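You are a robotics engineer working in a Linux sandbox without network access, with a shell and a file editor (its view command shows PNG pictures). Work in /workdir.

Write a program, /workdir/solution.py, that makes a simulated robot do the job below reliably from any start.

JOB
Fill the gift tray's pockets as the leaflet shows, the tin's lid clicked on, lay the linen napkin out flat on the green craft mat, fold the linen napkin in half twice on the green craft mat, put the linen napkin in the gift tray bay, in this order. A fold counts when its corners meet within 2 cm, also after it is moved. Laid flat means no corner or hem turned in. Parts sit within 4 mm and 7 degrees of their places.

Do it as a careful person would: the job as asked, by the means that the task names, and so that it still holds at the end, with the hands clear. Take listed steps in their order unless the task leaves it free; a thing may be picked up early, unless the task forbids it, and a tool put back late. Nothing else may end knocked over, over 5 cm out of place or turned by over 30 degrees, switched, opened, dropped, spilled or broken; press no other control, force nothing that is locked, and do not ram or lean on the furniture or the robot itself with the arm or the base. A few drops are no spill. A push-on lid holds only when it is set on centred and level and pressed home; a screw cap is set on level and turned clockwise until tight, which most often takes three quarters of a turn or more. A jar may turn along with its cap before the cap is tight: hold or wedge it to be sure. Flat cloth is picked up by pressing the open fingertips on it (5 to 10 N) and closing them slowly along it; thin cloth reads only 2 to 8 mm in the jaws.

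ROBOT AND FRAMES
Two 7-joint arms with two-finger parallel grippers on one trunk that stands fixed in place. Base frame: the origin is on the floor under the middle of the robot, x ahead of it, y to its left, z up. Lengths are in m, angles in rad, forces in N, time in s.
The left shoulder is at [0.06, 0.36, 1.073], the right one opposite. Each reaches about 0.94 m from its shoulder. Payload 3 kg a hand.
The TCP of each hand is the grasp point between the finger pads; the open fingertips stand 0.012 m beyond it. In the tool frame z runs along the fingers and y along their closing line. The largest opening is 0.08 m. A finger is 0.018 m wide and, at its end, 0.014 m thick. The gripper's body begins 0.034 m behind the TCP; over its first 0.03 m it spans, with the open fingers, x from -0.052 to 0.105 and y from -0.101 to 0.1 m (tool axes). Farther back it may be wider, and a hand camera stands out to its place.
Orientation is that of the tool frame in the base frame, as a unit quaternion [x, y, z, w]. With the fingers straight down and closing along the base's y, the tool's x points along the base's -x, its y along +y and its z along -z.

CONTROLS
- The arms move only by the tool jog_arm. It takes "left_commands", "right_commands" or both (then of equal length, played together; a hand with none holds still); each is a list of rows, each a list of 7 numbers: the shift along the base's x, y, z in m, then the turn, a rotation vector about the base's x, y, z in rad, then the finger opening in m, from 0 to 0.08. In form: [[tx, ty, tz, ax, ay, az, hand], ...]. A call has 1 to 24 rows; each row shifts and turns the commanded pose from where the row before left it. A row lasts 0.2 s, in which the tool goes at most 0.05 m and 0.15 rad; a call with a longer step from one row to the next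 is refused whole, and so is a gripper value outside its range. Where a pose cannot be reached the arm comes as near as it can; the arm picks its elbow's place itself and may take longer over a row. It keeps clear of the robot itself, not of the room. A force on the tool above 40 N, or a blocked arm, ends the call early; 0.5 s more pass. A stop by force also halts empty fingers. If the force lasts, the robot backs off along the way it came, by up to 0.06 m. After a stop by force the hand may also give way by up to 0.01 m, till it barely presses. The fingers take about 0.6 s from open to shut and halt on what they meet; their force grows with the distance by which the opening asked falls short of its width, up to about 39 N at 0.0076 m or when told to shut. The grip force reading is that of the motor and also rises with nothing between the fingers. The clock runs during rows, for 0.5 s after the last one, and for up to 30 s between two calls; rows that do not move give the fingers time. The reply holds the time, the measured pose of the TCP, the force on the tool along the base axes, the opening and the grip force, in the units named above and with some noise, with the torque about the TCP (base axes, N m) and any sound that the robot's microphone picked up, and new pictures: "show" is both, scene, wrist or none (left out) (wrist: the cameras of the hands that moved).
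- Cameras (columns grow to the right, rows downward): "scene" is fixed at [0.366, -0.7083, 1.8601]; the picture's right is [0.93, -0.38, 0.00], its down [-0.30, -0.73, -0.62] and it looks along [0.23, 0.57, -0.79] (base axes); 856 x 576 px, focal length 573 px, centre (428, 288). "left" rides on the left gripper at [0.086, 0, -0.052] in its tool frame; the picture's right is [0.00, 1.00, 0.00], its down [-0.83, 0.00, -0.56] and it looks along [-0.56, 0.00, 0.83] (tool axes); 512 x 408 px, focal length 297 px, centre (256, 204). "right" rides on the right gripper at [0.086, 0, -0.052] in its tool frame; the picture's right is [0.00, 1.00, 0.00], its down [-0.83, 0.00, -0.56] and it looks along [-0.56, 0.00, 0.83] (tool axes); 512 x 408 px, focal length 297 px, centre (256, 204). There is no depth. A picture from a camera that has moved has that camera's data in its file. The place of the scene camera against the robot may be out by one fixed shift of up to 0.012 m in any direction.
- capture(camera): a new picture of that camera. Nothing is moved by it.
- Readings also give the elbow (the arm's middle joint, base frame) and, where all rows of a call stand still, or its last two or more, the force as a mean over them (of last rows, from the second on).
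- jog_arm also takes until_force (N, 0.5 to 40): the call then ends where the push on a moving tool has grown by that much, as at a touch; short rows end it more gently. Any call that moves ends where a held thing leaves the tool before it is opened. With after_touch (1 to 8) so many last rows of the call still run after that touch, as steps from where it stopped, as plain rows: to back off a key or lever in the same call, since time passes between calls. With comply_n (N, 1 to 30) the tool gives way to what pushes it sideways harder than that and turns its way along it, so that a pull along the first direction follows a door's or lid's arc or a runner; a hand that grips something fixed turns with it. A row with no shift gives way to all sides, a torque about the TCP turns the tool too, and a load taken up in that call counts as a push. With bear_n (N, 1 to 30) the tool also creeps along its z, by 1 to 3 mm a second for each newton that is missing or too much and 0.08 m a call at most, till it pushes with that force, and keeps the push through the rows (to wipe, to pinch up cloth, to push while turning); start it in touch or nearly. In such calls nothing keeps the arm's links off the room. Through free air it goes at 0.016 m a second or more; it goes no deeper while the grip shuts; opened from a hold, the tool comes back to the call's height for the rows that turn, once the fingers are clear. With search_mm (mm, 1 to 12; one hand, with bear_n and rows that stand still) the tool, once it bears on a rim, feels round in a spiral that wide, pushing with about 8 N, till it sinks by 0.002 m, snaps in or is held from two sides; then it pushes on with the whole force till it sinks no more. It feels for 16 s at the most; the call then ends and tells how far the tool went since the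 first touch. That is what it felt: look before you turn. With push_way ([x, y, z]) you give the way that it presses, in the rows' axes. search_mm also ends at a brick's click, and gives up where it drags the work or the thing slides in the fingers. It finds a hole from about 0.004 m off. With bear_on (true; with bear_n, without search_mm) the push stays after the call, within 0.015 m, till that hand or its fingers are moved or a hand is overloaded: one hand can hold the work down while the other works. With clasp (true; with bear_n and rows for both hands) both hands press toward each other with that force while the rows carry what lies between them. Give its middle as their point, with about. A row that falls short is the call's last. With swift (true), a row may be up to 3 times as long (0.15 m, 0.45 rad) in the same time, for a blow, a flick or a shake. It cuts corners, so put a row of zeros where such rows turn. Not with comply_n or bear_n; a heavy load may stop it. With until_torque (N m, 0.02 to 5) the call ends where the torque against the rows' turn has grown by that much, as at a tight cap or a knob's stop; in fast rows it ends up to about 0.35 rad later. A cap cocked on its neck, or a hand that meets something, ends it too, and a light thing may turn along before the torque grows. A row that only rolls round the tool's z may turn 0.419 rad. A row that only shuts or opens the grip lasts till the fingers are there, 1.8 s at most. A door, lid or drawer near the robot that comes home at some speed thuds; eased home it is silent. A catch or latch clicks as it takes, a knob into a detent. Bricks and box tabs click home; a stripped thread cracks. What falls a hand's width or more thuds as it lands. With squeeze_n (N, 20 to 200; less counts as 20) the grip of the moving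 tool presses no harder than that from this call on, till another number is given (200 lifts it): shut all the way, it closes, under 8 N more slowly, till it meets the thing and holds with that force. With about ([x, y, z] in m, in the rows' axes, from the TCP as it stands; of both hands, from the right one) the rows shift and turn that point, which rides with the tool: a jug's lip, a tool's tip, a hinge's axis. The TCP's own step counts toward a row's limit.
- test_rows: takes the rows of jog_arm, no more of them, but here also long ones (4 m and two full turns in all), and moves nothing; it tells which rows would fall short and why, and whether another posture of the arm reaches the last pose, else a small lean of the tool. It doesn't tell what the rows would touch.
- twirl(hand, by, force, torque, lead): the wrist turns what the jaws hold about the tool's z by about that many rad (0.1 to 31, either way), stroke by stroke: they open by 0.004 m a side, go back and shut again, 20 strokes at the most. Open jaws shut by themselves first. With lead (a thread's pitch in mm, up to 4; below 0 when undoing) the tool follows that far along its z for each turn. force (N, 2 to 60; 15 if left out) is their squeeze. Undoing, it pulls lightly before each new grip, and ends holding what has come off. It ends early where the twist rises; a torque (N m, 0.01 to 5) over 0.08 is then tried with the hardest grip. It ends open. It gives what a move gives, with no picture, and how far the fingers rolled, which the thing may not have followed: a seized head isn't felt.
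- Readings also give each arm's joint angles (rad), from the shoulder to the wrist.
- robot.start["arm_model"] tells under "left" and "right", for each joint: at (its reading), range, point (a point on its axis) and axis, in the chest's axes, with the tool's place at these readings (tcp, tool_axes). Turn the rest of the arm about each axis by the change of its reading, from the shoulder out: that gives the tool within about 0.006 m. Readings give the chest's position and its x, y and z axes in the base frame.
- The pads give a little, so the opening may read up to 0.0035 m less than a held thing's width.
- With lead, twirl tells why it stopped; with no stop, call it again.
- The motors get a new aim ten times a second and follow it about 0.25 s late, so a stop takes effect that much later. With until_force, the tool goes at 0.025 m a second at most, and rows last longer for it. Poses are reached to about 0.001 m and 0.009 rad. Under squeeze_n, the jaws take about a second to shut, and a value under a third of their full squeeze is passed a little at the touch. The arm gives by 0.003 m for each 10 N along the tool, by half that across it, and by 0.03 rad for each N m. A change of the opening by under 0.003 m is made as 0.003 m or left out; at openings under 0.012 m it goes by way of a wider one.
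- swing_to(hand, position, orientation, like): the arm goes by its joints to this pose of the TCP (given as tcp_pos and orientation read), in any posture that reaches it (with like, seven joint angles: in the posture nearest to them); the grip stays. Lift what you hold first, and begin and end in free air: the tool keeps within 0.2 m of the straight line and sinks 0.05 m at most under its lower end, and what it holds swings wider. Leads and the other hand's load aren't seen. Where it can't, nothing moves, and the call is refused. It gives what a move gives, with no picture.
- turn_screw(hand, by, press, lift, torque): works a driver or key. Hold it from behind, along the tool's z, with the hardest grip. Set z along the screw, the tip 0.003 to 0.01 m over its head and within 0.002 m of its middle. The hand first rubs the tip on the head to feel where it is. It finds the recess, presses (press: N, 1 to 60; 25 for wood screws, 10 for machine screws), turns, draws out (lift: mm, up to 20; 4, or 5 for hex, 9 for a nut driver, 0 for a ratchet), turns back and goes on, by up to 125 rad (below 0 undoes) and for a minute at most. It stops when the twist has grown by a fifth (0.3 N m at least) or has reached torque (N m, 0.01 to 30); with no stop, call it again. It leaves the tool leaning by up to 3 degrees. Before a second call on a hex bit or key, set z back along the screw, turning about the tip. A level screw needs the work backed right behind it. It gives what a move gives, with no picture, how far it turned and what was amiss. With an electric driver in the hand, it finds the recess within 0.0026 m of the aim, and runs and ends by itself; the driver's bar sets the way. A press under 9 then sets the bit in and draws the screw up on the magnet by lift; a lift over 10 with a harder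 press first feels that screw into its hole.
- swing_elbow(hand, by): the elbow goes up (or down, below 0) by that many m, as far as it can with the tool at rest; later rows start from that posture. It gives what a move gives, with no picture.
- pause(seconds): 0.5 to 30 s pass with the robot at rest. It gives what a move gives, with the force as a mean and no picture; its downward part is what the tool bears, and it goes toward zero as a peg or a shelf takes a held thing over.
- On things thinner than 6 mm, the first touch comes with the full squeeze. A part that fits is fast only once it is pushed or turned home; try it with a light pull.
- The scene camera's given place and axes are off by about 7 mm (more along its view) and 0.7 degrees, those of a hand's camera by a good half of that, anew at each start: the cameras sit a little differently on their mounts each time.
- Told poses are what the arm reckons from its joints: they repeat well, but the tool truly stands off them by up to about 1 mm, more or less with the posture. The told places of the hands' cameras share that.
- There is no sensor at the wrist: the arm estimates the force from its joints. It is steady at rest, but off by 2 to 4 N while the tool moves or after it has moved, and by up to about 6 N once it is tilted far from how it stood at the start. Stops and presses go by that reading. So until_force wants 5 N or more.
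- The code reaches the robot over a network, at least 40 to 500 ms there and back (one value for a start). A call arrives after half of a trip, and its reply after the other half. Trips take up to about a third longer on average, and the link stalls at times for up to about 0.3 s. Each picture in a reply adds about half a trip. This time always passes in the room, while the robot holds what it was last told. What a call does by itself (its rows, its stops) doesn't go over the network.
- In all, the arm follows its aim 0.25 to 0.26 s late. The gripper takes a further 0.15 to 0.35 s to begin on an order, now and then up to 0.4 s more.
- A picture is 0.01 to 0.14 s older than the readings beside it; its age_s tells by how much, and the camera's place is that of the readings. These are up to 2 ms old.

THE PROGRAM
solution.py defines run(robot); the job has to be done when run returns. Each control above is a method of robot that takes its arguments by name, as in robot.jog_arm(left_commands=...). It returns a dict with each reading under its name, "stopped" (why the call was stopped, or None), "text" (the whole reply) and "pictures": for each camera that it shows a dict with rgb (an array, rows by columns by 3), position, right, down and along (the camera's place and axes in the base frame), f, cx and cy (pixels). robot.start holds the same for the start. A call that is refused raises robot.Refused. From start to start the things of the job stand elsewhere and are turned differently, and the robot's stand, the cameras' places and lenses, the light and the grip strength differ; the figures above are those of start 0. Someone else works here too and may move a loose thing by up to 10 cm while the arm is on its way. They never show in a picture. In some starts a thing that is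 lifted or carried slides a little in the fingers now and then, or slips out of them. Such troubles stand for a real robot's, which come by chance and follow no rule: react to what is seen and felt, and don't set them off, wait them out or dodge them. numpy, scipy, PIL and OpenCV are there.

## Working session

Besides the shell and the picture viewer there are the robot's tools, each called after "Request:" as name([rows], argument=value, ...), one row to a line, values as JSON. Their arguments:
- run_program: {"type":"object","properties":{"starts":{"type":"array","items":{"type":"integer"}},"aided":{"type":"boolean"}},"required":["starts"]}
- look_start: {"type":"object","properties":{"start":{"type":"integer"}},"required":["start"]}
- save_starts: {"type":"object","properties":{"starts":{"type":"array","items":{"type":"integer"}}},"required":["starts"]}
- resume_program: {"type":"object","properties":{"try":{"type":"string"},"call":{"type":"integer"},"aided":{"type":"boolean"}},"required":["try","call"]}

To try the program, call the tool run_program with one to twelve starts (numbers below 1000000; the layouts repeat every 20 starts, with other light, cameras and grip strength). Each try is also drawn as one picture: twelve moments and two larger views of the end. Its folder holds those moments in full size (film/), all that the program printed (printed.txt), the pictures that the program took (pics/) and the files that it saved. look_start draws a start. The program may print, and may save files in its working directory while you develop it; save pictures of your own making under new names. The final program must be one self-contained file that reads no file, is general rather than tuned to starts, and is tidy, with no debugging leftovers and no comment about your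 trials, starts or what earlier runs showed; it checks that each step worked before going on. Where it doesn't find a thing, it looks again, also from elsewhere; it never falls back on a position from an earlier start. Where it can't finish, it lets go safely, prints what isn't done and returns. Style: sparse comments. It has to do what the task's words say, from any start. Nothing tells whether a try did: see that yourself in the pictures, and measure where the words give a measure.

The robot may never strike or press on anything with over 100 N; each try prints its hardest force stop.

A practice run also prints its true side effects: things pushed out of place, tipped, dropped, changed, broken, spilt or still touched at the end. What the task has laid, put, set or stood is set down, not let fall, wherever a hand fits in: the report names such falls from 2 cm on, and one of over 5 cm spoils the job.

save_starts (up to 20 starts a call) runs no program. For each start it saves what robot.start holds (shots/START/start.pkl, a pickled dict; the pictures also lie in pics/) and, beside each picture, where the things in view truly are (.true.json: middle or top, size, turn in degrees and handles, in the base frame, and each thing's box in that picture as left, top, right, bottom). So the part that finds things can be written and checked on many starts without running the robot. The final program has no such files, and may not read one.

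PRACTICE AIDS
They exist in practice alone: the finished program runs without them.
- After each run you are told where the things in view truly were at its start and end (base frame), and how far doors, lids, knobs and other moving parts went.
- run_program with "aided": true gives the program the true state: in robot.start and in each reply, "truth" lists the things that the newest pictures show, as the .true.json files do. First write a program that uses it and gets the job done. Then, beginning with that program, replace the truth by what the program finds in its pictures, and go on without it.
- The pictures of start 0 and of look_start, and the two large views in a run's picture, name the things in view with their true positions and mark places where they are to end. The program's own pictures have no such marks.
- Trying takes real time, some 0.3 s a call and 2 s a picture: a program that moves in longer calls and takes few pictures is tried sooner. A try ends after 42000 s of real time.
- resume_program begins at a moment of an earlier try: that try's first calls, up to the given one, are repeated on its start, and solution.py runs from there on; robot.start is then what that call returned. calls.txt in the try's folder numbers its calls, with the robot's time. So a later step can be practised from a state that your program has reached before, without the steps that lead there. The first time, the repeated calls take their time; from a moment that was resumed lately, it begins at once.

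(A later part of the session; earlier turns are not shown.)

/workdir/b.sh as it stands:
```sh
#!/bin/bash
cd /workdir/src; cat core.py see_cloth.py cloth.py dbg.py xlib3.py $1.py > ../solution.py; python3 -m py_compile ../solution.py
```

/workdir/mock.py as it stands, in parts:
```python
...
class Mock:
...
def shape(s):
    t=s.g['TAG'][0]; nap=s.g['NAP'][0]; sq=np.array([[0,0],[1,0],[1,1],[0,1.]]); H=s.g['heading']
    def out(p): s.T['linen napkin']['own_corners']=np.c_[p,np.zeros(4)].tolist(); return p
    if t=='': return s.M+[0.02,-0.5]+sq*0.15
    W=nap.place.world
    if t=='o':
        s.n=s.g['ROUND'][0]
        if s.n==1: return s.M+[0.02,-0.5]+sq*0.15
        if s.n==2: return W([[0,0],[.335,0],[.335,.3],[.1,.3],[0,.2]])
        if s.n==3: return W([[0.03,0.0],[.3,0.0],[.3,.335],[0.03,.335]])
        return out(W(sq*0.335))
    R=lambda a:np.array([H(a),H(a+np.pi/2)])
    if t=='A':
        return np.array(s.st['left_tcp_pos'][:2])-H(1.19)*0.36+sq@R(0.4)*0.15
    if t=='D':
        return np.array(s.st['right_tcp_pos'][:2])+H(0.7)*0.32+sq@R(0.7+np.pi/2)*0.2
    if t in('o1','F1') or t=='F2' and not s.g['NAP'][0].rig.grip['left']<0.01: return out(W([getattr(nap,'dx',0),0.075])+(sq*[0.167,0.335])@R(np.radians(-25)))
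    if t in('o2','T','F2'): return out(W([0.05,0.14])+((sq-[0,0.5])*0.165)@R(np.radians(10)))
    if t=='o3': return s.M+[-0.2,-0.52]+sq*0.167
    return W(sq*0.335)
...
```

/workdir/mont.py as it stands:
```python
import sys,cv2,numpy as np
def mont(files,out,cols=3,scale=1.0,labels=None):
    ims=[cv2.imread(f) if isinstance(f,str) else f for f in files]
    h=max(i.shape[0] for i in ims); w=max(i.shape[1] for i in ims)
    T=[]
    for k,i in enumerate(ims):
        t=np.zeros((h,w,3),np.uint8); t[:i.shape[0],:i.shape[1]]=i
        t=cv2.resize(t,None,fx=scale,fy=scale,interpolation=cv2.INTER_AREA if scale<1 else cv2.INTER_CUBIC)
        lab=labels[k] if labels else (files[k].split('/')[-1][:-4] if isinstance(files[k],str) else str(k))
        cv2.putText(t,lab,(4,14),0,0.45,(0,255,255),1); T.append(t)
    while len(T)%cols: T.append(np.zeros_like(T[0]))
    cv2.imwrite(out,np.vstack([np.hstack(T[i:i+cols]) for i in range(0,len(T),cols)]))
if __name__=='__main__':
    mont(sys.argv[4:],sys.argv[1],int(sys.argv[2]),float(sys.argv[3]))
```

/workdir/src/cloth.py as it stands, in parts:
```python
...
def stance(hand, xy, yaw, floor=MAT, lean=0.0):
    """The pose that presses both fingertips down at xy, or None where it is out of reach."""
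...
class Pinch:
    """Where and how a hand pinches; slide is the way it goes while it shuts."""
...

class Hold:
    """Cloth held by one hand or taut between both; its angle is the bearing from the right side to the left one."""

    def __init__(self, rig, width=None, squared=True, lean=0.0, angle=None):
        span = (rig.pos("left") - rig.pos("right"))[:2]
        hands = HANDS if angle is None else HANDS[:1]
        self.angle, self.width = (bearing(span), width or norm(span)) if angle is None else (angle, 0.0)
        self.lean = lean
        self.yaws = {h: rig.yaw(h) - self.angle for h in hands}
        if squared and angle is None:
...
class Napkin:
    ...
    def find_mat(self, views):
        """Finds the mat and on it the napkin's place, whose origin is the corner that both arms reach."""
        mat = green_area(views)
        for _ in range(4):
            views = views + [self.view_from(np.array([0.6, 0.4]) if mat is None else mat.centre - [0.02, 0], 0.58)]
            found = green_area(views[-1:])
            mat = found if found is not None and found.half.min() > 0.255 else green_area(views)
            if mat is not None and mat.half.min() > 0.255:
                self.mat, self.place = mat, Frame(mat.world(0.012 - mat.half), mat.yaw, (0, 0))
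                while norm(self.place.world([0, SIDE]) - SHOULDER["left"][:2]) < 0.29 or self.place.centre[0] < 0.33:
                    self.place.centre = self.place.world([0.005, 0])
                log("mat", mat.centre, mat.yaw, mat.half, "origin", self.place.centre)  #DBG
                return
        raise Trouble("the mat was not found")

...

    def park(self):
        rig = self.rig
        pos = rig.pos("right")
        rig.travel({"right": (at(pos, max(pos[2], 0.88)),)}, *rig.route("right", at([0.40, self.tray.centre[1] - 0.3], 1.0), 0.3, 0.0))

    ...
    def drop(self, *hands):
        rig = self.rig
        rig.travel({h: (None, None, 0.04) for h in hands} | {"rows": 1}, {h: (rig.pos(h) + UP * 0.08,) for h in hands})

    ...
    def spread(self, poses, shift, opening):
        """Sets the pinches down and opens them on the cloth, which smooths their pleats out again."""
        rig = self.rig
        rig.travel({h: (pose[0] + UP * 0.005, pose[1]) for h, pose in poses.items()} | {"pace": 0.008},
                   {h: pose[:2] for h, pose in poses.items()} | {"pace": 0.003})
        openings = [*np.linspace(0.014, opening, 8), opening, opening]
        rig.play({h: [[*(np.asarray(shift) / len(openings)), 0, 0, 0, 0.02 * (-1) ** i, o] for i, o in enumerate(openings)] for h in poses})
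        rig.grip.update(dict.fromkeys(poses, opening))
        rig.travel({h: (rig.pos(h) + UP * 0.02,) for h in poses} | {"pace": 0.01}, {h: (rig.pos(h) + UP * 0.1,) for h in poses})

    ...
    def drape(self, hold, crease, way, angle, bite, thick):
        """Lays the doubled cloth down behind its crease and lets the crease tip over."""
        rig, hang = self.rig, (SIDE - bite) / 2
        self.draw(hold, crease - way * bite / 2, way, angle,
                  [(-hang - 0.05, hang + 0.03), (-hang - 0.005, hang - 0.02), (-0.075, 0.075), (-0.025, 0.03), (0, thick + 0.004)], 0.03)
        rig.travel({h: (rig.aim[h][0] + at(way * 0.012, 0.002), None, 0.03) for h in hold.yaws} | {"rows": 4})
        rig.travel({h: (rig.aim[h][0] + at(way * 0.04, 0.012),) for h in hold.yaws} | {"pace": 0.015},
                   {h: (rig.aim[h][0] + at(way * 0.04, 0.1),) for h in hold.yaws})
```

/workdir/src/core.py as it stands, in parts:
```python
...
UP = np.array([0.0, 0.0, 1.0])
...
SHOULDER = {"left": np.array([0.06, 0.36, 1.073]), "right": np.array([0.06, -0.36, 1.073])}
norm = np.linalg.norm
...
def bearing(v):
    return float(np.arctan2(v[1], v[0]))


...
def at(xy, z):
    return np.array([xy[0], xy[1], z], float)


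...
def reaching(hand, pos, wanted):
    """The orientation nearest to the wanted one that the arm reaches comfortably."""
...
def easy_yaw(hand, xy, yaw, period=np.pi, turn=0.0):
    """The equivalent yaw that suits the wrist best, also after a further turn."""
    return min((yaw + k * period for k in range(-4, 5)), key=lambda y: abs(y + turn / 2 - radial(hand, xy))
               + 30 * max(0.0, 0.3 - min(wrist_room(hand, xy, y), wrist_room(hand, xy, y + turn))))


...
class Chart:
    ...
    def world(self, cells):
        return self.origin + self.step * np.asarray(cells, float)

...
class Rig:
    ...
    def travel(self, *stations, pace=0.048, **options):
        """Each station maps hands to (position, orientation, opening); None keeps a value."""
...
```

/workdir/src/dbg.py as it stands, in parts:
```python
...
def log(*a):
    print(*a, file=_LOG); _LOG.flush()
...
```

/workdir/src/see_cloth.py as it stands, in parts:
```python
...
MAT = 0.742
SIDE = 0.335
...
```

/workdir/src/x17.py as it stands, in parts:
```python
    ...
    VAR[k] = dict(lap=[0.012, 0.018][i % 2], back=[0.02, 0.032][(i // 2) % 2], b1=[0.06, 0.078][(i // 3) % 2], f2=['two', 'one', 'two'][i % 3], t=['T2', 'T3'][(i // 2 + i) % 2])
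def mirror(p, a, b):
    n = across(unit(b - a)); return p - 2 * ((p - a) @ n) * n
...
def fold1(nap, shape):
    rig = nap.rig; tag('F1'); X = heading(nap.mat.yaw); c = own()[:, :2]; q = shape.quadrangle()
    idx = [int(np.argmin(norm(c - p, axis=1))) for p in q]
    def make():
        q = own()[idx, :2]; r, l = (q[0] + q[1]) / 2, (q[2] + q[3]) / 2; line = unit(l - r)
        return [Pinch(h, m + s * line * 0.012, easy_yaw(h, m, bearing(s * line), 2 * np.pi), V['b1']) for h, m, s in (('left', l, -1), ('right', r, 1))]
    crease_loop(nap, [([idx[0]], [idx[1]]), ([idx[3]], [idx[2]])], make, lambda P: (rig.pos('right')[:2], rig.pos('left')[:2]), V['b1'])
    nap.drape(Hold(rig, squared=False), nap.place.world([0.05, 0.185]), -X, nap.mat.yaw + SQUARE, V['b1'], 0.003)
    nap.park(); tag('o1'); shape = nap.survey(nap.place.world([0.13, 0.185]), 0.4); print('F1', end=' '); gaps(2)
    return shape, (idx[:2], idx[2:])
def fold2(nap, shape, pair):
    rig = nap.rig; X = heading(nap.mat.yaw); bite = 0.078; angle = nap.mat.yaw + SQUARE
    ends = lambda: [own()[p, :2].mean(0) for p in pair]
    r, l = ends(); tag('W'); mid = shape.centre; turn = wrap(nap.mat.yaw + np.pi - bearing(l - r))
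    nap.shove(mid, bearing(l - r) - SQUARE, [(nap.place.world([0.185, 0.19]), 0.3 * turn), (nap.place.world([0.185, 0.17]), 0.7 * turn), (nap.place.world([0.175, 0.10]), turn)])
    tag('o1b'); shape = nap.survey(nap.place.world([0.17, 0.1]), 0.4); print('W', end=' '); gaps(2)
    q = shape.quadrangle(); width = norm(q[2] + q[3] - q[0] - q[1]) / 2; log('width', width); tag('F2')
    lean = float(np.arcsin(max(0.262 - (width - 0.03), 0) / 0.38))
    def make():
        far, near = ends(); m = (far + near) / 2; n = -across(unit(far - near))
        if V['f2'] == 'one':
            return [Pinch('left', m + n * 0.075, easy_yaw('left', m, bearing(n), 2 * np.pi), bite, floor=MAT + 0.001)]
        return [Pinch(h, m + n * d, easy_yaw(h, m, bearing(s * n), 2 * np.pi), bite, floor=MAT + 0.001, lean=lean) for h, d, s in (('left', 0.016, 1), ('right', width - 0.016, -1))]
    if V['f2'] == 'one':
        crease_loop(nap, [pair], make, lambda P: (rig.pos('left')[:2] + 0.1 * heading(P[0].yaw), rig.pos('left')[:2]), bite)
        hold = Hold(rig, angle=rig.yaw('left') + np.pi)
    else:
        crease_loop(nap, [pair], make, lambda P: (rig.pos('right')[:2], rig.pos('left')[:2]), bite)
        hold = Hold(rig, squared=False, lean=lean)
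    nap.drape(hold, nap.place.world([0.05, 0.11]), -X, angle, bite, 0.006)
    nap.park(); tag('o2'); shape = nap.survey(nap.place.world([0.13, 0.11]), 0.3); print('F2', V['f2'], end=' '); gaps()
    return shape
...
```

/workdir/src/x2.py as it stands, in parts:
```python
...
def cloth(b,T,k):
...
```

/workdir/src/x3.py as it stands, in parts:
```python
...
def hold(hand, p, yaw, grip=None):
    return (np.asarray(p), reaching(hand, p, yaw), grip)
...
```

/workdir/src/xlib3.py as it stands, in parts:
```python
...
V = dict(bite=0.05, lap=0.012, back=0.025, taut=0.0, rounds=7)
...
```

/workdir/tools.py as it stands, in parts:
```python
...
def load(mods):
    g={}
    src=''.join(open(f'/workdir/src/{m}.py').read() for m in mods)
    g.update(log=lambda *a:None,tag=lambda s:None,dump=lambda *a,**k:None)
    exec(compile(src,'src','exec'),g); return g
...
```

```bash
cd /workdir; python3 - <<'EOF'
s=open('mock.py').read()
a=s.index("    if t in('o1','F1') or"); b=s.index("    if t=='o3'")
s=s[:a]+"""    if t=='F1': return out(W(sq*0.335))
    if t=='o1': out(W([[.215,.02],[.215,.02],[.215,.355],[.215,.355]])); return W([.05,.02]+sq*[.165,.335])
    if t in('o1b','F2'): out(W([[.345,.18],[.345,.18],[.01,.18],[.01,.18]])); return W([.01,.015]+sq*[.335,.165])
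    if t in('o2','T'): return out(W([.05,.03]+sq*.165))
"""+s[b:]
s=s.replace("if s.n==2: return W([[0,0],[.335,0],[.335,.3],[.1,.3],[0,.2]])","if s.n==2: return W([[-.07,0],[.28,0],[.28,.3],[.1,.3],[-.07,.2]])")
open('mock.py','w').write(s)
EOF
python3 mock.py 3 13 0 1 9 2>&1 | cut -c1-260
```

```text
start 3
1 G1 U1 L1 @55 F1 the napkin is out of reach
 t 112
start 13
1 G1 G1 L1 @77 e [[0, 0], [0, 0]] e [[0, 0], [0, 0]] F1 [0, 0] h66 W [0, 0] h66 e [[0, 0]] e [[0, 0]]   ! F2 left [0.369 0.383 0.778] 0.239 -1.65
  ! F2 left [0.369 0.383 0.822] 0.226 -1.65
  ! F2 left [0.369 0.383 0.866] 0.222 -1.65
  ! o2 left [0.378 0.383 0.874] 0.234 -1.51
F2 one [164, 164, 164, 164, 233, 233] h66 T3 [164, 164, 164, 164, 233, 233] h66  t 256
start 0
1 G1 U1 L1 @55 e [[0, 0], [0, 0]] e [[0, 0], [0, 0]] F1 [0, 0] h66 W [0, 0] h66 e [[0, 0]] e [[0, 0]] F2 two [165, 165, 165, 165, 233, 233] h66 T3 [165, 165, 165, 165, 233, 233] h66  t 208
start 1
1 G1 G1 L1 @77 e [[0, 0], [0, 0]] e [[0, 0], [0, 0]]   ! F1 left [0.38  0.365 0.819] 0.237 -1.56
  ! F1 left [0.38  0.365 0.863] 0.232 -1.56
F1 [0, 0] h66 W [0, 0] h66 e [[0, 0]] e [[0, 0]] F2 two [164, 164, 165, 165, 233, 233] h66 T3 [164, 164, 165, 165, 233, 233] h66  t 254
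start 9
1 G1 U1 L1 @57 e [[0, 0], [0, 0]] e [[0, 0], [0, 0]]   ! F1 left [0.376 0.416 0.819] 0.238 -1.72
  ! F1 left [0.376 0.416 0.863] 0.233 -1.72
F1 [0, 0] h66 W [0, 0] h66 e [[0, 0]] e [[0, 0]] F2 one [164, 164, 165, 165, 233, 233] h66 T2 [164, 164, 165, 165, 233, 233] h66  t 196
```

```bash
cd /workdir; python3 - <<'EOF'
from tools import *
g=load(['core','see_cloth','cloth']); globals().update(g)
for xy in ([0.6,0.284],[0.59,0.274],[0.58,0.27],[0.57,0.265]):
    print(xy,[ (y,None if (s:=stance('right',np.array(xy),np.radians(y))) is None else round(np.degrees(s[2]))) for y in (90,-90,75,-105)])
EOF
```

```text
[0.6, 0.284] [(90, None), (-90, None), (75, None), (-105, -30)]
[0.59, 0.274] [(90, None), (-90, -27), (75, 22), (-105, -22)]
[0.58, 0.27] [(90, 21), (-90, -21), (75, 18), (-105, -18)]
[0.57, 0.265] [(90, 16), (-90, -16), (75, 14), (-105, -14)]
```

```bash
cd /workdir; python3 - <<'EOF'
s=open('src/cloth.py').read()
s=s.replace('''class Hold:
''','''def side_pinch(hand, xy, inward, bite, floor=MAT, lean=0.0):
    """Closes evenly along a side; the camera is outside where the arm reaches that."""
    pinch = Pinch(hand, xy, easy_yaw(hand, xy, bearing(inward), 2 * np.pi), bite, floor=floor, lean=lean)
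    return pinch if pinch.pose else Pinch(hand, xy, easy_yaw(hand, xy, bearing(-inward), 2 * np.pi), bite, floor=floor, lean=-lean)


class Hold:
''',1)
s=s.replace('''                log("mat", mat.centre''','''                for _ in range(4):
                    if norm(self.place.world([SIDE / 2, 0.012]) - SHOULDER["right"][:2]) > 0.818:
                        self.place.centre = self.place.world([-0.004, -0.004])
                log("mat", mat.centre''')
s=s.replace('''    def park(self):
''','''    def lifted(self, hand, by, shift=(0, 0)):
        """The pose of a hand that rises from where it aims."""
        pos, rot = self.rig.aim[hand]
        return pos + at(shift, by), reaching(hand, pos + at(shift, by), rot)

    def park(self):
''',1)
s=s.replace('''{h: (rig.pos(h) + UP * 0.08,) for h in hands})''','''{h: self.lifted(h, 0.08) for h in hands})''')
s=s.replace('''{h: (rig.pos(h) + UP * 0.1,) for h in poses})''','''{h: self.lifted(h, 0.1) for h in poses})''')
s=s.replace('''        rig.travel({h: (rig.aim[h][0] + at(way * 0.04, 0.012),) for h in hold.yaws} | {"pace": 0.015},
                   {h: (rig.aim[h][0] + at(way * 0.04, 0.1),) for h in hold.yaws})''','''        rig.travel({h: self.lifted(h, 0.012, way * 0.04) for h in hold.yaws} | {"pace": 0.015},
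                   {h: self.lifted(h, 0.1, way * 0.04) for h in hold.yaws})''')
open('src/cloth.py','w').write(s)
s=open('src/x17.py').read()
s=s.replace("[Pinch(h, m + s * line * 0.012, easy_yaw(h, m, bearing(s * line), 2 * np.pi), V['b1']) for","[side_pinch(h, m + s * line * 0.012, s * line, V['b1']) for")
s=s.replace("nap.place.world([0.05, 0.185])","nap.place.world([max(0.04, 0.42 - nap.place.centre[0]), 0.18])").replace("nap.place.world([0.05, 0.11])","nap.place.world([max(0.04, 0.42 - nap.place.centre[0]), 0.11])")
s=s.replace("(nap.place.world([0.175, 0.10]), turn)","(nap.place.world([0.17, 0.085 if nap.place.centre[1] > 0.2 else 0.1]), turn)")
open('src/x17.py','w').write(s)
s=open('mock.py').read()
s=s.replace("W([.01,.015]+sq*[.335,.165])","W([.0,.003]+sq*[.335,.165])").replace("[[.345,.18],[.345,.18],[.01,.18],[.01,.18]]","[[.335,.168],[.335,.168],[.0,.168],[.0,.168]]")
open('mock.py','w').write(s)
EOF
./b.sh x17; python3 mock.py 3 13 0 1 9 10 8 2>&1 | cut -c1-200
```

```text
start 3
1 G1 U1 L1 @55 e [[0, 0], [0, 0]] e [[0, 0], [0, 0]] F1 [0, 0] h66 W [0, 0] h66 F2 the napkin is out of reach
 t 156
start 13
1 G1 G1 L1 @77 e [[0, 0], [0, 0]] e [[0, 0], [0, 0]] F1 [0, 0] h66 W [0, 0] h66 e [[0, 0]] e [[0, 0]] F2 one [164, 164, 164, 164, 233, 233] h66 T3 [164, 164, 164, 164, 233, 233] h66  t 256
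start 0
1 G1 U1 L1 @55 e [[0, 0], [0, 0]] e [[0, 0], [0, 0]] F1 [0, 0] h66 W [0, 0] h66 e [[0, 0]] e [[0, 0]] F2 two [165, 165, 165, 165, 233, 233] h66 T3 [165, 165, 165, 165, 233, 233] h66  t 208
start 1
1 G1 G1 L1 @77 e [[0, 0], [0, 0]] e [[0, 0], [0, 0]] F1 [0, 0] h66 W [0, 0] h66 e [[0, 0]] e [[0, 0]] F2 two [164, 164, 165, 165, 233, 233] h66 T3 [164, 164, 165, 165, 233, 233] h66  t 253
start 9
1 G1 U1 L1 @57 e [[0, 0], [0, 0]] e [[0, 0], [0, 0]] F1 [0, 0] h66 W [0, 0] h66 e [[0, 0]] e [[0, 0]] F2 one [164, 164, 165, 165, 233, 233] h66 T2 [164, 164, 165, 165, 233, 233] h66  t 196
start 10
1 G1 U1 L1 @55 e [[0, 0], [0, 0]] e [[0, 0], [0, 0]] F1 [0, 0] h66 W [0, 0] h66 e [[0, 0]] e [[0, 0]] F2 two [164, 164, 165, 165, 233, 233] h66 T2 [164, 164, 165, 165, 233, 233] h66  t 208
start 8
1 G1 U1 L1 @57 e [[0, 0], [0, 0]] e [[0, 0], [0, 0]] F1 [0, 0] h66 W [0, 0] h66 e [[0, 0]] e [[0, 0]] F2 one [165, 165, 165, 165, 233, 233] h66 T2 [165, 165, 165, 165, 233, 233] h66  t 199
```

```bash
cd /workdir; sed -i "s/^def mirror/VAR[3]['f2'] = 'one'\ndef mirror/" src/x17.py; ./b.sh x17
```

```text
(no output)
```

Request:
run_program(starts=[3,13,0,10,8,5,1,9,14,4,11,6], aided=true)

```text
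start 3: the program ran to its end; ended at 270 s after 133 calls; force stops 0; side effects: none; picture: runs/023_start3/film.png
truly, at the start (base frame, m): votive cup middle [0.761, -0.034, 0.757], turned -99.0 degrees; candle tin middle [0.593, -0.197, 0.76], turned -96.0 degrees; sealed scent vial middle [0.505, -0.171, 0.771], turned -41.0 degrees; matchbox middle [0.493, -0.279, 0.758], turned -96.0 degrees; votive candle middle [0.679, -0.232, 0.765], turned -35.0 degrees; tin lid middle [0.436, -0.179, 0.746], turned 97.0 degrees; linen napkin middle [0.776, 0.136, 0.762], its own corners [[0.732, 0.038, 0.745], [0.84, 0.094, 0.741], [0.839, 0.115, 0.75], [0.679, 0.201, 0.756]], 22% lying open; green craft mat top [0.685, 0.55, 0.742], turned -90.0 degrees; gift tray bay top [0.565, 0.107, 0.745], turned -90.0 degrees; wooden gift tray middle [0.565, 0.07, 0.754], turned -90.0 degrees
truly, at the end (base frame, m): votive cup middle [0.761, -0.034, 0.757], turned -99.0 degrees; candle tin middle [0.593, -0.197, 0.76], turned -96.0 degrees; sealed scent vial middle [0.505, -0.171, 0.771], turned -41.0 degrees; matchbox middle [0.493, -0.279, 0.758], turned -96.0 degrees; votive candle middle [0.679, -0.232, 0.765], turned -35.0 degrees; tin lid middle [0.436, -0.179, 0.746], turned 97.0 degrees; linen napkin middle [0.458, 0.526, 0.732], its own corners [[0.408, 0.451, 0.59], [0.539, 0.416, 0.747], [0.61, 0.616, 0.743], [0.454, 0.465, 0.747]], 32% lying open; green craft mat top [0.685, 0.55, 0.742], turned -90.0 degrees; gift tray bay top [0.565, 0.107, 0.745], turned -90.0 degrees; folded yellow t-shirt middle [0.561, 0.965, 0.771], turned -89.0 degrees; folded yellow t-shirt middle [0.56, 0.957, 0.75], turned -91.0 degrees; wooden gift tray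 middle [0.565, 0.07, 0.754], turned -90.0 degrees; blue flower glass middle [0.665, -0.425, 0.77], turned -90.0 degrees; blue flower glass middle [0.635, -0.51, 0.77], turned -90.0 degrees
0.22 G!A 0.32 G!A 0.34 Gaa!A 0.39 G!A 0.32 Gaa!A 0.42 Gdd!D 0.6 Gaa!A A the napkin could not be laid flat

start 13: the program ran to its end; ended at 390 s after 159 calls; force stops 1, the hardest at 48 N; side effects: none; picture: runs/023_start13/film.png
truly, at the start (base frame, m): votive cup middle [0.565, -0.218, 0.757], turned -53.0 degrees; candle tin middle [0.458, -0.227, 0.76], turned 63.0 degrees; sealed scent vial middle [0.587, -0.102, 0.771], turned 136.0 degrees; matchbox middle [0.332, -0.257, 0.758], turned 76.0 degrees; votive candle middle [0.576, 0.0, 0.765], turned -36.0 degrees; tin lid middle [0.366, -0.16, 0.746], turned -17.0 degrees; linen napkin middle [0.626, 0.135, 0.762], its own corners [[0.582, 0.038, 0.745], [0.69, 0.094, 0.741], [0.689, 0.115, 0.75], [0.529, 0.2, 0.756]], 22% lying open; green craft mat top [0.535, 0.55, 0.742], turned -90.0 degrees; gift tray bay top [0.415, 0.107, 0.745], turned -90.0 degrees; gift set leaflet middle [0.776, -0.11, 0.883], turned -90.0 degrees; blue flower glass middle [0.605, -0.425, 0.77], turned -90.0 degrees; wooden gift tray middle [0.415, 0.07, 0.754], turned -90.0 degrees; blue flower glass middle [0.515, -0.425, 0.77], turned -90.0 degrees; blue flower glass middle [0.575, -0.505, 0.77], turned -90.0 degrees
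truly, at the end (base frame, m): votive cup middle [0.565, -0.218, 0.757], turned -53.0 degrees; candle tin middle [0.458, -0.227, 0.76], turned 63.0 degrees; sealed scent vial middle [0.587, -0.102, 0.771], turned 136.0 degrees; matchbox middle [0.332, -0.257, 0.758], turned 76.0 degrees; votive candle middle [0.576, 0.0, 0.765], turned -36.0 degrees; tin lid middle [0.366, -0.16, 0.746], turned -17.0 degrees; linen napkin middle [0.495, 0.432, 0.744], its own corners [[0.648, 0.253, 0.741], [0.335, 0.291, 0.743], [0.337, 0.606, 0.745], [0.661, 0.572, 0.758]], 95% lying open; green craft mat top [0.535, 0.55, 0.742], turned -90.0 degrees; gift tray bay top [0.415, 0.107, 0.745], turned -90.0 degrees; blue flower glass middle [0.515, -0.425, 0.77], turned -90.0 degrees; wooden gift tray middle [0.415, 0.07, 0.754], turned -90.0 degrees; blue flower glass middle [0.605, -0.425, 0.77], turned -90.0 degrees; folded yellow t-shirt middle [0.411, 0.957, 0.75], turned -91.0 degrees; folded yellow t-shirt middle [0.411, 0.965, 0.771], turned -89.0 degrees; blue flower glass middle [0.575, -0.505, 0.77], turned -90.0 degrees; gift set leaflet middle [0.777, -0.111, 0.883], turned -90.0 degrees
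0.22 G!A 0.25 Gdd!D 0.34 G0.85 G0.74 G0.84 L0.94 LL the napkin could not be laid flat

start 0: the program ran to its end; ended at 355 s after 163 calls; force stops 0; side effects: none; picture: runs/023_start0/film.png
truly, at the start (base frame, m): votive cup middle [0.508, -0.338, 0.757], turned 92.0 degrees; candle tin middle [0.596, -0.443, 0.76], turned -38.0 degrees; sealed scent vial middle [0.672, -0.404, 0.771], turned 170.0 degrees; matchbox middle [0.62, -0.319, 0.758], turned -134.0 degrees; votive candle middle [0.746, -0.225, 0.765], turned -175.0 degrees; tin lid middle [0.479, -0.434, 0.746], turned 150.0 degrees; linen napkin middle [0.776, -0.015, 0.762], its own corners [[0.731, -0.112, 0.745], [0.84, -0.056, 0.741], [0.839, -0.035, 0.75], [0.679, 0.05, 0.756]], 22% lying open; green craft mat top [0.685, 0.4, 0.742], turned -90.0 degrees; gift tray bay top [0.565, -0.043, 0.745], turned -90.0 degrees; blue flower glass middle [0.635, -0.66, 0.77], turned -90.0 degrees; centring bar middle [0.65, -0.81, 0.747], turned -90.0 degrees; centring bar middle [0.65, -0.87, 0.747], turned -90.0 degrees; blue flower glass middle [0.665, -0.575, 0.77], turned -90.0 degrees; blue flower glass middle [0.725, -0.655, 0.77], turned -90.0 degrees; centring bar middle [0.65, -0.93, 0.747], turned -90.0 degrees; centring bar middle [0.65, -0.99, 0.747], turned -90.0 degrees
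truly, at the end (base frame, m): votive cup middle [0.508, -0.338, 0.757], turned 92.0 degrees; candle tin middle [0.596, -0.443, 0.76], turned -38.0 degrees; sealed scent vial middle [0.672, -0.404, 0.771], turned 170.0 degrees; matchbox middle [0.62, -0.319, 0.758], turned -134.0 degrees; votive candle middle [0.746, -0.225, 0.765], turned -175.0 degrees; tin lid middle [0.479, -0.434, 0.746], turned 150.0 degrees; linen napkin middle [0.623, 0.437, 0.756], its own corners [[0.664, 0.532, 0.781], [0.66, 0.347, 0.743], [0.49, 0.317, 0.743], [0.572, 0.415, 0.766]], 29% lying open; green craft mat top [0.685, 0.4, 0.742], turned -90.0 degrees; gift tray bay top [0.565, -0.043, 0.745], turned -90.0 degrees; folded yellow t-shirt middle [0.561, 0.815, 0.771], turned -89.0 degrees; folded yellow t-shirt middle [0.56, 0.807, 0.75], turned -91.0 degrees; rumpled yellow t-shirt middle [0.831, 0.837, 0.772], its own corners (two of the hem, then the upper outer ends) [[0.77, 0.835, 0.742], [0.819, 0.827, 0.742], [0.863, 0.737, 0.741], [0.783, 0.912, 0.743]], the middle of its top edge [0.928, 0.825, 0.742], 21% lying open; wooden gift tray middle [0.565, -0.08, 0.754], turned -90.0 degrees; blue flower glass middle [0.665, -0.575, 0.77], turned -90.0 degrees
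0.22 G!A 0.25 G0.65 G0.68 Gdd!D 0.3 G!A 0.27 Gaa!A 0.31 Gaa!A A the napkin could not be laid flat

start 10: the program ran to its end; ended at 329 s after 133 calls; force stops 0; side effects: none; picture: runs/023_start10/film.png
truly, at the start (base frame, m): votive cup middle [0.674, -0.354, 0.757], turned -152.0 degrees; candle tin middle [0.466, -0.235, 0.76], turned 153.0 degrees; sealed scent vial middle [0.683, -0.142, 0.771], turned 180.0 degrees; matchbox middle [0.672, -0.209, 0.758], turned 166.0 degrees; votive candle middle [0.471, -0.322, 0.765], turned 105.0 degrees; tin lid middle [0.365, -0.192, 0.746], turned -157.0 degrees; linen napkin middle [0.676, 0.085, 0.762], its own corners [[0.632, -0.012, 0.745], [0.74, 0.044, 0.741], [0.739, 0.065, 0.75], [0.579, 0.15, 0.756]], 22% lying open; green craft mat top [0.585, 0.5, 0.742], turned -90.0 degrees; gift tray bay top [0.465, 0.057, 0.745], turned -90.0 degrees; wooden gift tray middle [0.465, 0.02, 0.754], turned -90.0 degrees; gift set leaflet middle [0.823, -0.152, 0.883], turned -89.0 degrees; blue flower glass middle [0.565, -0.475, 0.77], turned -90.0 degrees; blue flower glass middle [0.655, -0.475, 0.77], turned -90.0 degrees
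truly, at the end (base frame, m): votive cup middle [0.674, -0.354, 0.757], turned -152.0 degrees; candle tin middle [0.466, -0.235, 0.76], turned 153.0 degrees; sealed scent vial middle [0.683, -0.142, 0.771], turned 180.0 degrees; matchbox middle [0.672, -0.209, 0.758], turned 166.0 degrees; votive candle middle [0.471, -0.322, 0.765], turned 105.0 degrees; tin lid middle [0.365, -0.192, 0.746], turned -157.0 degrees; linen napkin middle [0.47, 0.367, 0.745], its own corners [[0.581, 0.175, 0.753], [0.35, 0.228, 0.744], [0.42, 0.55, 0.743], [0.664, 0.485, 0.749]], 84% lying open; green craft mat top [0.585, 0.5, 0.742], turned -90.0 degrees; gift tray bay top [0.465, 0.057, 0.745], turned -90.0 degrees; blue flower glass middle [0.565, -0.475, 0.77], turned -90.0 degrees; wooden gift tray middle [0.465, 0.02, 0.754], turned -90.0 degrees; folded yellow t-shirt middle [0.461, 0.907, 0.75], turned -91.0 degrees; folded yellow t-shirt middle [0.461, 0.915, 0.771], turned -89.0 degrees; blue flower glass middle [0.535, -0.56, 0.77], turned -90.0 degrees; blue flower glass middle [0.655, -0.475, 0.77], turned -90.0 degrees; blue flower glass middle [0.625, -0.555, 0.77], turned -90.0 degrees
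0.22 G!A 0.34 G0.93 L0.84 L0.82 L0.88 G0.93 LL the napkin could not be laid flat

start 8: the program ran to its end; ended at 397 s after 173 calls; force stops 0; side effects: none; picture: runs/023_start8/film.png
truly, at the start (base frame, m): votive cup middle [0.778, -0.318, 0.757], turned 174.0 degrees; candle tin middle [0.584, -0.365, 0.76], turned -40.0 degrees; sealed scent vial middle [0.519, -0.469, 0.771], turned 91.0 degrees; matchbox middle [0.461, -0.464, 0.758], turned -105.0 degrees; votive candle middle [0.711, -0.451, 0.765], turned -81.0 degrees; tin lid middle [0.48, -0.34, 0.746], turned 174.0 degrees; linen napkin middle [0.776, -0.065, 0.762], its own corners [[0.731, -0.162, 0.745], [0.84, -0.106, 0.741], [0.839, -0.085, 0.75], [0.679, 0.0, 0.756]], 22% lying open; green craft mat top [0.685, 0.35, 0.742], turned -90.0 degrees; gift tray bay top [0.565, -0.093, 0.745], turned -90.0 degrees; wooden gift tray middle [0.565, -0.13, 0.754], turned -90.0 degrees; gift set leaflet middle [0.925, -0.302, 0.883], turned -90.0 degrees; blue flower glass middle [0.665, -0.625, 0.77], turned -90.0 degrees; blue flower glass middle [0.755, -0.625, 0.77], turned -90.0 degrees
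truly, at the end (base frame, m): votive cup middle [0.778, -0.318, 0.757], turned 174.0 degrees; candle tin middle [0.584, -0.365, 0.76], turned -40.0 degrees; sealed scent vial middle [0.519, -0.469, 0.771], turned 91.0 degrees; matchbox middle [0.461, -0.464, 0.758], turned -105.0 degrees; votive candle middle [0.711, -0.451, 0.765], turned -81.0 degrees; tin lid middle [0.48, -0.34, 0.746], turned 174.0 degrees; linen napkin middle [0.624, 0.254, 0.745], its own corners [[0.76, 0.095, 0.743], [0.471, 0.089, 0.743], [0.464, 0.422, 0.746], [0.761, 0.4, 0.745]], 87% lying open; green craft mat top [0.685, 0.35, 0.742], turned -90.0 degrees; gift tray bay top [0.565, -0.093, 0.745], turned -90.0 degrees; wooden gift tray middle [0.565, -0.13, 0.754], turned -90.0 degrees; folded yellow t-shirt middle [0.561, 0.765, 0.771], turned -89.0 degrees; blue flower glass middle [0.665, -0.625, 0.77], turned -90.0 degrees; folded yellow t-shirt middle [0.56, 0.757, 0.75], turned -91.0 degrees; blue flower glass middle [0.635, -0.71, 0.77], turned -90.0 degrees
0.22 Gaa!A 0.3 G0.55 G0.39 G!A 0.46 G!A 0.37 Gaa!A 0.29 GS4 the napkin could not be laid flat

start 5: the program ran to its end; ended at 340 s after 142 calls; force stops 1, the hardest at 40 N; side effects: none; picture: runs/023_start5/film.png
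truly, at the start (base frame, m): votive cup middle [0.483, -0.305, 0.757], turned 3.0 degrees; candle tin middle [0.415, -0.437, 0.76], turned 149.0 degrees; sealed scent vial middle [0.609, -0.315, 0.771], turned -116.0 degrees; matchbox middle [0.604, -0.382, 0.758], turned -148.0 degrees; votive candle middle [0.589, -0.201, 0.765], turned 43.0 degrees; tin lid middle [0.332, -0.335, 0.746], turned -162.0 degrees; linen napkin middle [0.626, -0.015, 0.762], its own corners [[0.581, -0.112, 0.745], [0.69, -0.056, 0.741], [0.689, -0.035, 0.75], [0.529, 0.05, 0.756]], 22% lying open; green craft mat top [0.535, 0.4, 0.742], turned -90.0 degrees; gift tray bay top [0.415, -0.043, 0.745], turned -90.0 degrees; wooden gift tray middle [0.415, -0.08, 0.754], turned -90.0 degrees; gift set leaflet middle [0.776, -0.26, 0.883], turned -90.0 degrees
truly, at the end (base frame, m): votive cup middle [0.483, -0.305, 0.757], turned 3.0 degrees; candle tin middle [0.415, -0.437, 0.76], turned 149.0 degrees; sealed scent vial middle [0.609, -0.315, 0.771], turned -116.0 degrees; matchbox middle [0.604, -0.382, 0.758], turned -148.0 degrees; votive candle middle [0.589, -0.201, 0.765], turned 43.0 degrees; tin lid middle [0.332, -0.335, 0.746], turned -162.0 degrees; linen napkin middle [0.519, 0.293, 0.744], its own corners [[0.667, 0.46, 0.744], [0.358, 0.457, 0.746], [0.361, 0.13, 0.743], [0.682, 0.139, 0.743]], 95% lying open; green craft mat top [0.535, 0.4, 0.742], turned -90.0 degrees; gift tray bay top [0.415, -0.043, 0.745], turned -90.0 degrees; blue flower glass middle [0.515, -0.575, 0.77], turned -90.0 degrees; wooden gift tray middle [0.415, -0.08, 0.754], turned -90.0 degrees; blue flower glass middle [0.605, -0.575, 0.77], turned -90.0 degrees; folded yellow t-shirt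 middle [0.41, 0.807, 0.75], turned -91.0 degrees; folded yellow t-shirt middle [0.411, 0.815, 0.771], turned -89.0 degrees; blue flower glass middle [0.575, -0.655, 0.77], turned -90.0 degrees; gift set leaflet middle [0.776, -0.26, 0.883], turned -90.0 degrees
0.22 G!A 0.28 Gdd!D 0.39 L0.38 G0.89 L0.78 G0.94 L!L L the napkin could not be laid flat

start 1: the program ran to its end; ended at 383 s after 145 calls; force stops 1, the hardest at 40 N; side effects: none; picture: runs/023_start1/film.png
truly, at the start (base frame, m): votive cup middle [0.532, -0.449, 0.757], turned 90.0 degrees; candle tin middle [0.453, -0.51, 0.76], turned 160.0 degrees; sealed scent vial middle [0.615, -0.415, 0.771], turned -29.0 degrees; matchbox middle [0.431, -0.372, 0.758], turned -137.0 degrees; votive candle middle [0.598, -0.321, 0.765], turned -151.0 degrees; tin lid middle [0.345, -0.414, 0.746], turned -131.0 degrees; linen napkin middle [0.626, -0.115, 0.762], its own corners [[0.581, -0.212, 0.745], [0.69, -0.156, 0.741], [0.689, -0.135, 0.75], [0.529, -0.05, 0.756]], 22% lying open; green craft mat top [0.535, 0.3, 0.742], turned -90.0 degrees; gift tray bay top [0.415, -0.143, 0.745], turned -90.0 degrees; wooden gift tray middle [0.415, -0.18, 0.754], turned -90.0 degrees; gift set leaflet middle [0.777, -0.363, 0.883], turned -90.0 degrees
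truly, at the end (base frame, m): votive cup middle [0.532, -0.449, 0.757], turned 90.0 degrees; candle tin middle [0.453, -0.51, 0.76], turned 160.0 degrees; sealed scent vial middle [0.615, -0.415, 0.771], turned -29.0 degrees; matchbox middle [0.431, -0.372, 0.758], turned -137.0 degrees; votive candle middle [0.598, -0.321, 0.765], turned -151.0 degrees; tin lid middle [0.345, -0.414, 0.746], turned -131.0 degrees; linen napkin middle [0.528, 0.184, 0.745], its own corners [[0.368, 0.348, 0.743], [0.696, 0.333, 0.757], [0.682, 0.01, 0.746], [0.381, 0.064, 0.754]], 90% lying open; green craft mat top [0.535, 0.3, 0.742], turned -90.0 degrees; gift tray bay top [0.415, -0.143, 0.745], turned -90.0 degrees; blue flower glass middle [0.515, -0.675, 0.77], turned -90.0 degrees; wooden gift tray middle [0.415, -0.18, 0.754], turned -90.0 degrees; blue flower glass middle [0.605, -0.675, 0.77], turned -90.0 degrees; blue flower glass middle [0.485, -0.76, 0.77], turned -90.0 degrees; blue flower glass middle [0.575, -0.755, 0.77], turned -90.0 degrees; gift set leaflet middle [0.777, -0.363, 0.883], turned -90.0 degrees; blue flower glass middle [0.665, -0.755, 0.77], turned -90.0 degrees
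0.22 G!A 0.3 L0.37 G!P 0.37 Gdd!D 0.46 G0.42 G0.92 LL the napkin could not be laid flat

start 9: the program ran to its end; ended at 361 s after 149 calls; force stops 0; side effects: none; picture: runs/023_start9/film.png
truly, at the start (base frame, m): votive cup middle [0.63, -0.471, 0.757], turned 68.0 degrees; candle tin middle [0.646, -0.353, 0.76], turned 168.0 degrees; sealed scent vial middle [0.698, -0.198, 0.771], turned -1.0 degrees; matchbox middle [0.352, -0.392, 0.758], turned 131.0 degrees; votive candle middle [0.627, -0.232, 0.765], turned -11.0 degrees; tin lid middle [0.474, -0.409, 0.746], turned 142.0 degrees; linen napkin middle [0.676, -0.064, 0.762], its own corners [[0.632, -0.162, 0.745], [0.74, -0.106, 0.741], [0.739, -0.085, 0.75], [0.579, 0.001, 0.756]], 22% lying open; green craft mat top [0.585, 0.35, 0.742], turned -90.0 degrees; gift tray bay top [0.465, -0.093, 0.745], turned -90.0 degrees; wooden gift tray middle [0.465, -0.13, 0.754], turned -90.0 degrees; gift set leaflet middle [0.826, -0.31, 0.883], turned -90.0 degrees
truly, at the end (base frame, m): votive cup middle [0.63, -0.471, 0.757], turned 68.0 degrees; candle tin middle [0.646, -0.353, 0.76], turned 168.0 degrees; sealed scent vial middle [0.698, -0.198, 0.771], turned -1.0 degrees; matchbox middle [0.352, -0.392, 0.758], turned 131.0 degrees; votive candle middle [0.627, -0.232, 0.765], turned -11.0 degrees; tin lid middle [0.474, -0.409, 0.746], turned 142.0 degrees; linen napkin middle [0.546, 0.288, 0.747], its own corners [[0.481, 0.471, 0.743], [0.637, 0.345, 0.77], [0.688, 0.136, 0.767], [0.368, 0.181, 0.743]], 73% lying open; green craft mat top [0.585, 0.35, 0.742], turned -90.0 degrees; gift tray bay top [0.464, -0.093, 0.745], turned -90.0 degrees;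 blue flower glass middle [0.565, -0.625, 0.77], turned -90.0 degrees; wooden gift tray middle [0.465, -0.13, 0.754], turned -90.0 degrees; blue flower glass middle [0.655, -0.625, 0.77], turned -90.0 degrees; folded yellow t-shirt middle [0.461, 0.765, 0.771], turned -89.0 degrees; folded yellow t-shirt middle [0.46, 0.757, 0.75], turned -91.0 degrees
0.22 G!A 0.29 Gdd!D 0.44 G!A 0.31 G0.91 L0.81 L0.63 GS4 the napkin could not be laid flat

start 14: the program ran to its end; ended at 309 s after 169 calls; force stops 0; side effects: none; picture: runs/023_start14/film.png
truly, at the start (base frame, m): votive cup middle [0.675, -0.334, 0.757], turned 25.0 degrees; candle tin middle [0.345, -0.412, 0.76], turned 135.0 degrees; sealed scent vial middle [0.638, -0.412, 0.771], turned 144.0 degrees; matchbox middle [0.48, -0.37, 0.758], turned -15.0 degrees; votive candle middle [0.617, -0.218, 0.765], turned 87.0 degrees; tin lid middle [0.561, -0.339, 0.746], turned 86.0 degrees; linen napkin middle [0.676, -0.015, 0.762], its own corners [[0.631, -0.112, 0.745], [0.74, -0.056, 0.741], [0.739, -0.035, 0.75], [0.579, 0.05, 0.756]], 22% lying open; green craft mat top [0.585, 0.4, 0.742], turned -90.0 degrees; gift tray bay top [0.465, -0.043, 0.745], turned -90.0 degrees; gift set leaflet middle [0.826, -0.26, 0.883], turned -90.0 degrees; wooden gift tray middle [0.465, -0.08, 0.754], turned -90.0 degrees; blue flower glass middle [0.565, -0.575, 0.77], turned -90.0 degrees; blue flower glass middle [0.655, -0.575, 0.77], turned -90.0 degrees; blue flower glass middle [0.625, -0.655, 0.77], turned -90.0 degrees; blue flower glass middle [0.535, -0.66, 0.77], turned -90.0 degrees
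truly, at the end (base frame, m): votive cup middle [0.675, -0.334, 0.757], turned 25.0 degrees; candle tin middle [0.345, -0.412, 0.76], turned 135.0 degrees; sealed scent vial middle [0.638, -0.412, 0.771], turned 144.0 degrees; matchbox middle [0.48, -0.37, 0.758], turned -15.0 degrees; votive candle middle [0.617, -0.218, 0.765], turned 87.0 degrees; tin lid middle [0.561, -0.339, 0.746], turned 86.0 degrees; linen napkin middle [0.472, -0.038, 0.754], its own corners [[0.569, 0.019, 0.746], [0.561, -0.016, 0.746], [0.545, -0.002, 0.746], [0.545, 0.038, 0.749]], 23% lying open; green craft mat top [0.585, 0.4, 0.742], turned -90.0 degrees; gift tray bay top [0.465, -0.043, 0.745], turned -90.0 degrees; wooden gift tray middle [0.465, -0.08, 0.754], turned -90.0 degrees; blue flower glass middle [0.565, -0.575, 0.77], turned -90.0 degrees; blue flower glass middle [0.535, -0.66, 0.77], turned -90.0 degrees; blue flower glass middle [0.655, -0.575, 0.77], turned -90.0 degrees; gift set leaflet middle [0.826, -0.26, 0.883], turned -90.0 degrees; blue flower glass middle [0.625, -0.655, 0.77], turned -90.0 degrees
0.22 G!A 0.31 G0.94 L1.0 @66 e [[0, -6], [1, -4]] e [[4, -11], [-9, -10]] e [[33, -31], [-25, -32]] e [[-7, -8], [37, -17]] F1 [8, 25] h30 W [7, 17] h19 e [[4, -8]] e [[-10, 5]] e [[4, -6]] e [[-6, 0]] F2 two [8, 10, 24, 27, 30, 32] h26 T2 [21, 30, 31, 35, 40, 56] h34

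start 4: the program ran to its end; ended at 251 s after 112 calls; force stops 0; side effects: none; picture: runs/023_start4/film.png
truly, at the start (base frame, m): votive cup middle [0.721, -0.265, 0.757], turned 170.0 degrees; candle tin middle [0.444, -0.401, 0.76], turned 67.0 degrees; sealed scent vial middle [0.439, -0.499, 0.771], turned -89.0 degrees; matchbox middle [0.662, -0.492, 0.758], turned 98.0 degrees; votive candle middle [0.526, -0.434, 0.765], turned 120.0 degrees; tin lid middle [0.507, -0.518, 0.746], turned -20.0 degrees; linen napkin middle [0.726, -0.115, 0.762], its own corners [[0.681, -0.212, 0.745], [0.79, -0.156, 0.741], [0.789, -0.135, 0.75], [0.629, -0.05, 0.756]], 22% lying open; green craft mat top [0.635, 0.3, 0.742], turned -90.0 degrees; gift tray bay top [0.515, -0.143, 0.745], turned -90.0 degrees; wooden gift tray middle [0.515, -0.18, 0.754], turned -90.0 degrees
truly, at the end (base frame, m): votive cup middle [0.721, -0.265, 0.757], turned 170.0 degrees; candle tin middle [0.444, -0.401, 0.76], turned 67.0 degrees; sealed scent vial middle [0.439, -0.499, 0.771], turned -89.0 degrees; matchbox middle [0.662, -0.492, 0.758], turned 98.0 degrees; votive candle middle [0.526, -0.434, 0.765], turned 120.0 degrees; tin lid middle [0.507, -0.518, 0.746], turned -20.0 degrees; linen napkin middle [0.522, 0.203, 0.744], its own corners [[0.425, 0.358, 0.747], [0.659, 0.381, 0.754], [0.697, 0.054, 0.743], [0.392, 0.055, 0.743]], 85% lying open; green craft mat top [0.635, 0.3, 0.742], turned -90.0 degrees; gift tray bay top [0.515, -0.143, 0.745], turned -90.0 degrees; blue flower glass middle [0.615, -0.675, 0.77], turned -90.0 degrees; wooden gift tray middle [0.515, -0.18, 0.754], turned -90.0 degrees; folded yellow t-shirt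 middle [0.511, 0.715, 0.771], turned -89.0 degrees; blue flower glass middle [0.585, -0.76, 0.77], turned -90.0 degrees; blue flower glass middle [0.705, -0.675, 0.77], turned -90.0 degrees
0.22 G!A 0.27 L0.5 G0.86 L0.84 U0.88 L0.84 LL the napkin could not be laid flat

start 11: the program ran to its end; ended at 345 s after 132 calls; force stops 0; side effects: none; picture: runs/023_start11/film.png
truly, at the start (base frame, m): votive cup middle [0.45, -0.353, 0.757], turned -11.0 degrees; candle tin middle [0.664, -0.33, 0.76], turned -89.0 degrees; sealed scent vial middle [0.585, -0.439, 0.771], turned -143.0 degrees; matchbox middle [0.475, -0.431, 0.758], turned 53.0 degrees; votive candle middle [0.704, -0.15, 0.765], turned -119.0 degrees; tin lid middle [0.574, -0.312, 0.746], turned -103.0 degrees; linen napkin middle [0.726, -0.014, 0.762], its own corners [[0.682, -0.112, 0.745], [0.79, -0.056, 0.741], [0.789, -0.035, 0.75], [0.629, 0.051, 0.756]], 22% lying open; green craft mat top [0.635, 0.4, 0.742], turned -90.0 degrees; gift tray bay top [0.515, -0.043, 0.745], turned -90.0 degrees; wooden gift tray middle [0.515, -0.08, 0.754], turned -90.0 degrees; gift set leaflet middle [0.876, -0.26, 0.883], turned -90.0 degrees; blue flower glass middle [0.615, -0.575, 0.77], turned -90.0 degrees
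truly, at the end (base frame, m): votive cup middle [0.45, -0.353, 0.757], turned -11.0 degrees; candle tin middle [0.664, -0.33, 0.76], turned -89.0 degrees; sealed scent vial middle [0.585, -0.439, 0.771], turned -143.0 degrees; matchbox middle [0.475, -0.431, 0.758], turned 53.0 degrees; votive candle middle [0.704, -0.15, 0.765], turned -119.0 degrees; tin lid middle [0.574, -0.312, 0.746], turned -103.0 degrees; linen napkin middle [0.553, 0.285, 0.744], its own corners [[0.711, 0.117, 0.743], [0.721, 0.444, 0.749], [0.388, 0.456, 0.743], [0.412, 0.144, 0.743]], 97% lying open; green craft mat top [0.635, 0.4, 0.742], turned -90.0 degrees; gift tray bay top [0.515, -0.043, 0.745], turned -90.0 degrees; blue flower glass middle [0.615, -0.575, 0.77], turned -90.0 degrees; folded yellow t-shirt middle [0.51, 0.807, 0.75], turned -91.0 degrees; wooden gift tray middle [0.515, -0.08, 0.754], turned -90.0 degrees; folded yellow t-shirt middle [0.511, 0.815, 0.771], turned -89.0 degrees; blue flower glass middle [0.585, -0.66, 0.77], turned -90.0 degrees; blue flower glass middle [0.705, -0.575, 0.77], turned -90.0 degrees
0.22 G!A 0.31 G0.85 L0.87 L0.84 L0.83 G0.77 LL the napkin could not be laid flat

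start 6: the program ran to its end; ended at 296 s after 133 calls; force stops 0; side effects: none; picture: runs/023_start6/film.png
truly, at the start (base frame, m): votive cup middle [0.606, -0.3, 0.757], turned 101.0 degrees; candle tin middle [0.448, -0.435, 0.76], turned -23.0 degrees; sealed scent vial middle [0.37, -0.523, 0.771], turned -58.0 degrees; matchbox middle [0.588, -0.438, 0.758], turned 23.0 degrees; votive candle middle [0.346, -0.327, 0.765], turned 159.0 degrees; tin lid middle [0.326, -0.438, 0.746], turned -118.0 degrees; linen napkin middle [0.626, -0.064, 0.762], its own corners [[0.582, -0.162, 0.745], [0.69, -0.106, 0.741], [0.689, -0.085, 0.75], [0.529, 0.001, 0.756]], 22% lying open; green craft mat top [0.535, 0.35, 0.742], turned -90.0 degrees; gift tray bay top [0.415, -0.093, 0.745], turned -90.0 degrees; wooden gift tray middle [0.415, -0.13, 0.754], turned -90.0 degrees; gift set leaflet middle [0.776, -0.31, 0.883], turned -90.0 degrees; blue flower glass middle [0.515, -0.625, 0.77], turned -90.0 degrees; blue flower glass middle [0.605, -0.625, 0.77], turned -90.0 degrees
truly, at the end (base frame, m): votive cup middle [0.606, -0.3, 0.757], turned 101.0 degrees; candle tin middle [0.448, -0.435, 0.76], turned -23.0 degrees; sealed scent vial middle [0.37, -0.523, 0.771], turned -58.0 degrees; matchbox middle [0.588, -0.438, 0.758], turned 23.0 degrees; votive candle middle [0.346, -0.327, 0.765], turned 159.0 degrees; tin lid middle [0.326, -0.438, 0.746], turned -118.0 degrees; linen napkin middle [0.451, 0.24, 0.744], its own corners [[0.368, 0.41, 0.743], [0.373, 0.078, 0.746], [0.609, 0.072, 0.745], [0.586, 0.387, 0.743]], 84% lying open; green craft mat top [0.535, 0.35, 0.742], turned -90.0 degrees; gift tray bay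 top [0.415, -0.093, 0.745], turned -90.0 degrees; blue flower glass middle [0.515, -0.625, 0.77], turned -90.0 degrees; wooden gift tray middle [0.415, -0.13, 0.754], turned -90.0 degrees; folded yellow t-shirt middle [0.41, 0.757, 0.75], turned -91.0 degrees; blue flower glass middle [0.605, -0.625, 0.77], turned -90.0 degrees; folded yellow t-shirt middle [0.411, 0.765, 0.771], turned -89.0 degrees; blue flower glass middle [0.485, -0.71, 0.77], turned -90.0 degrees; blue flower glass middle [0.575, -0.705, 0.77], turned -90.0 degrees
0.22 G!A 0.26 G!A 0.3 G!A 0.29 G0.84 U0.89 G0.74 LL the napkin could not be laid flat
```

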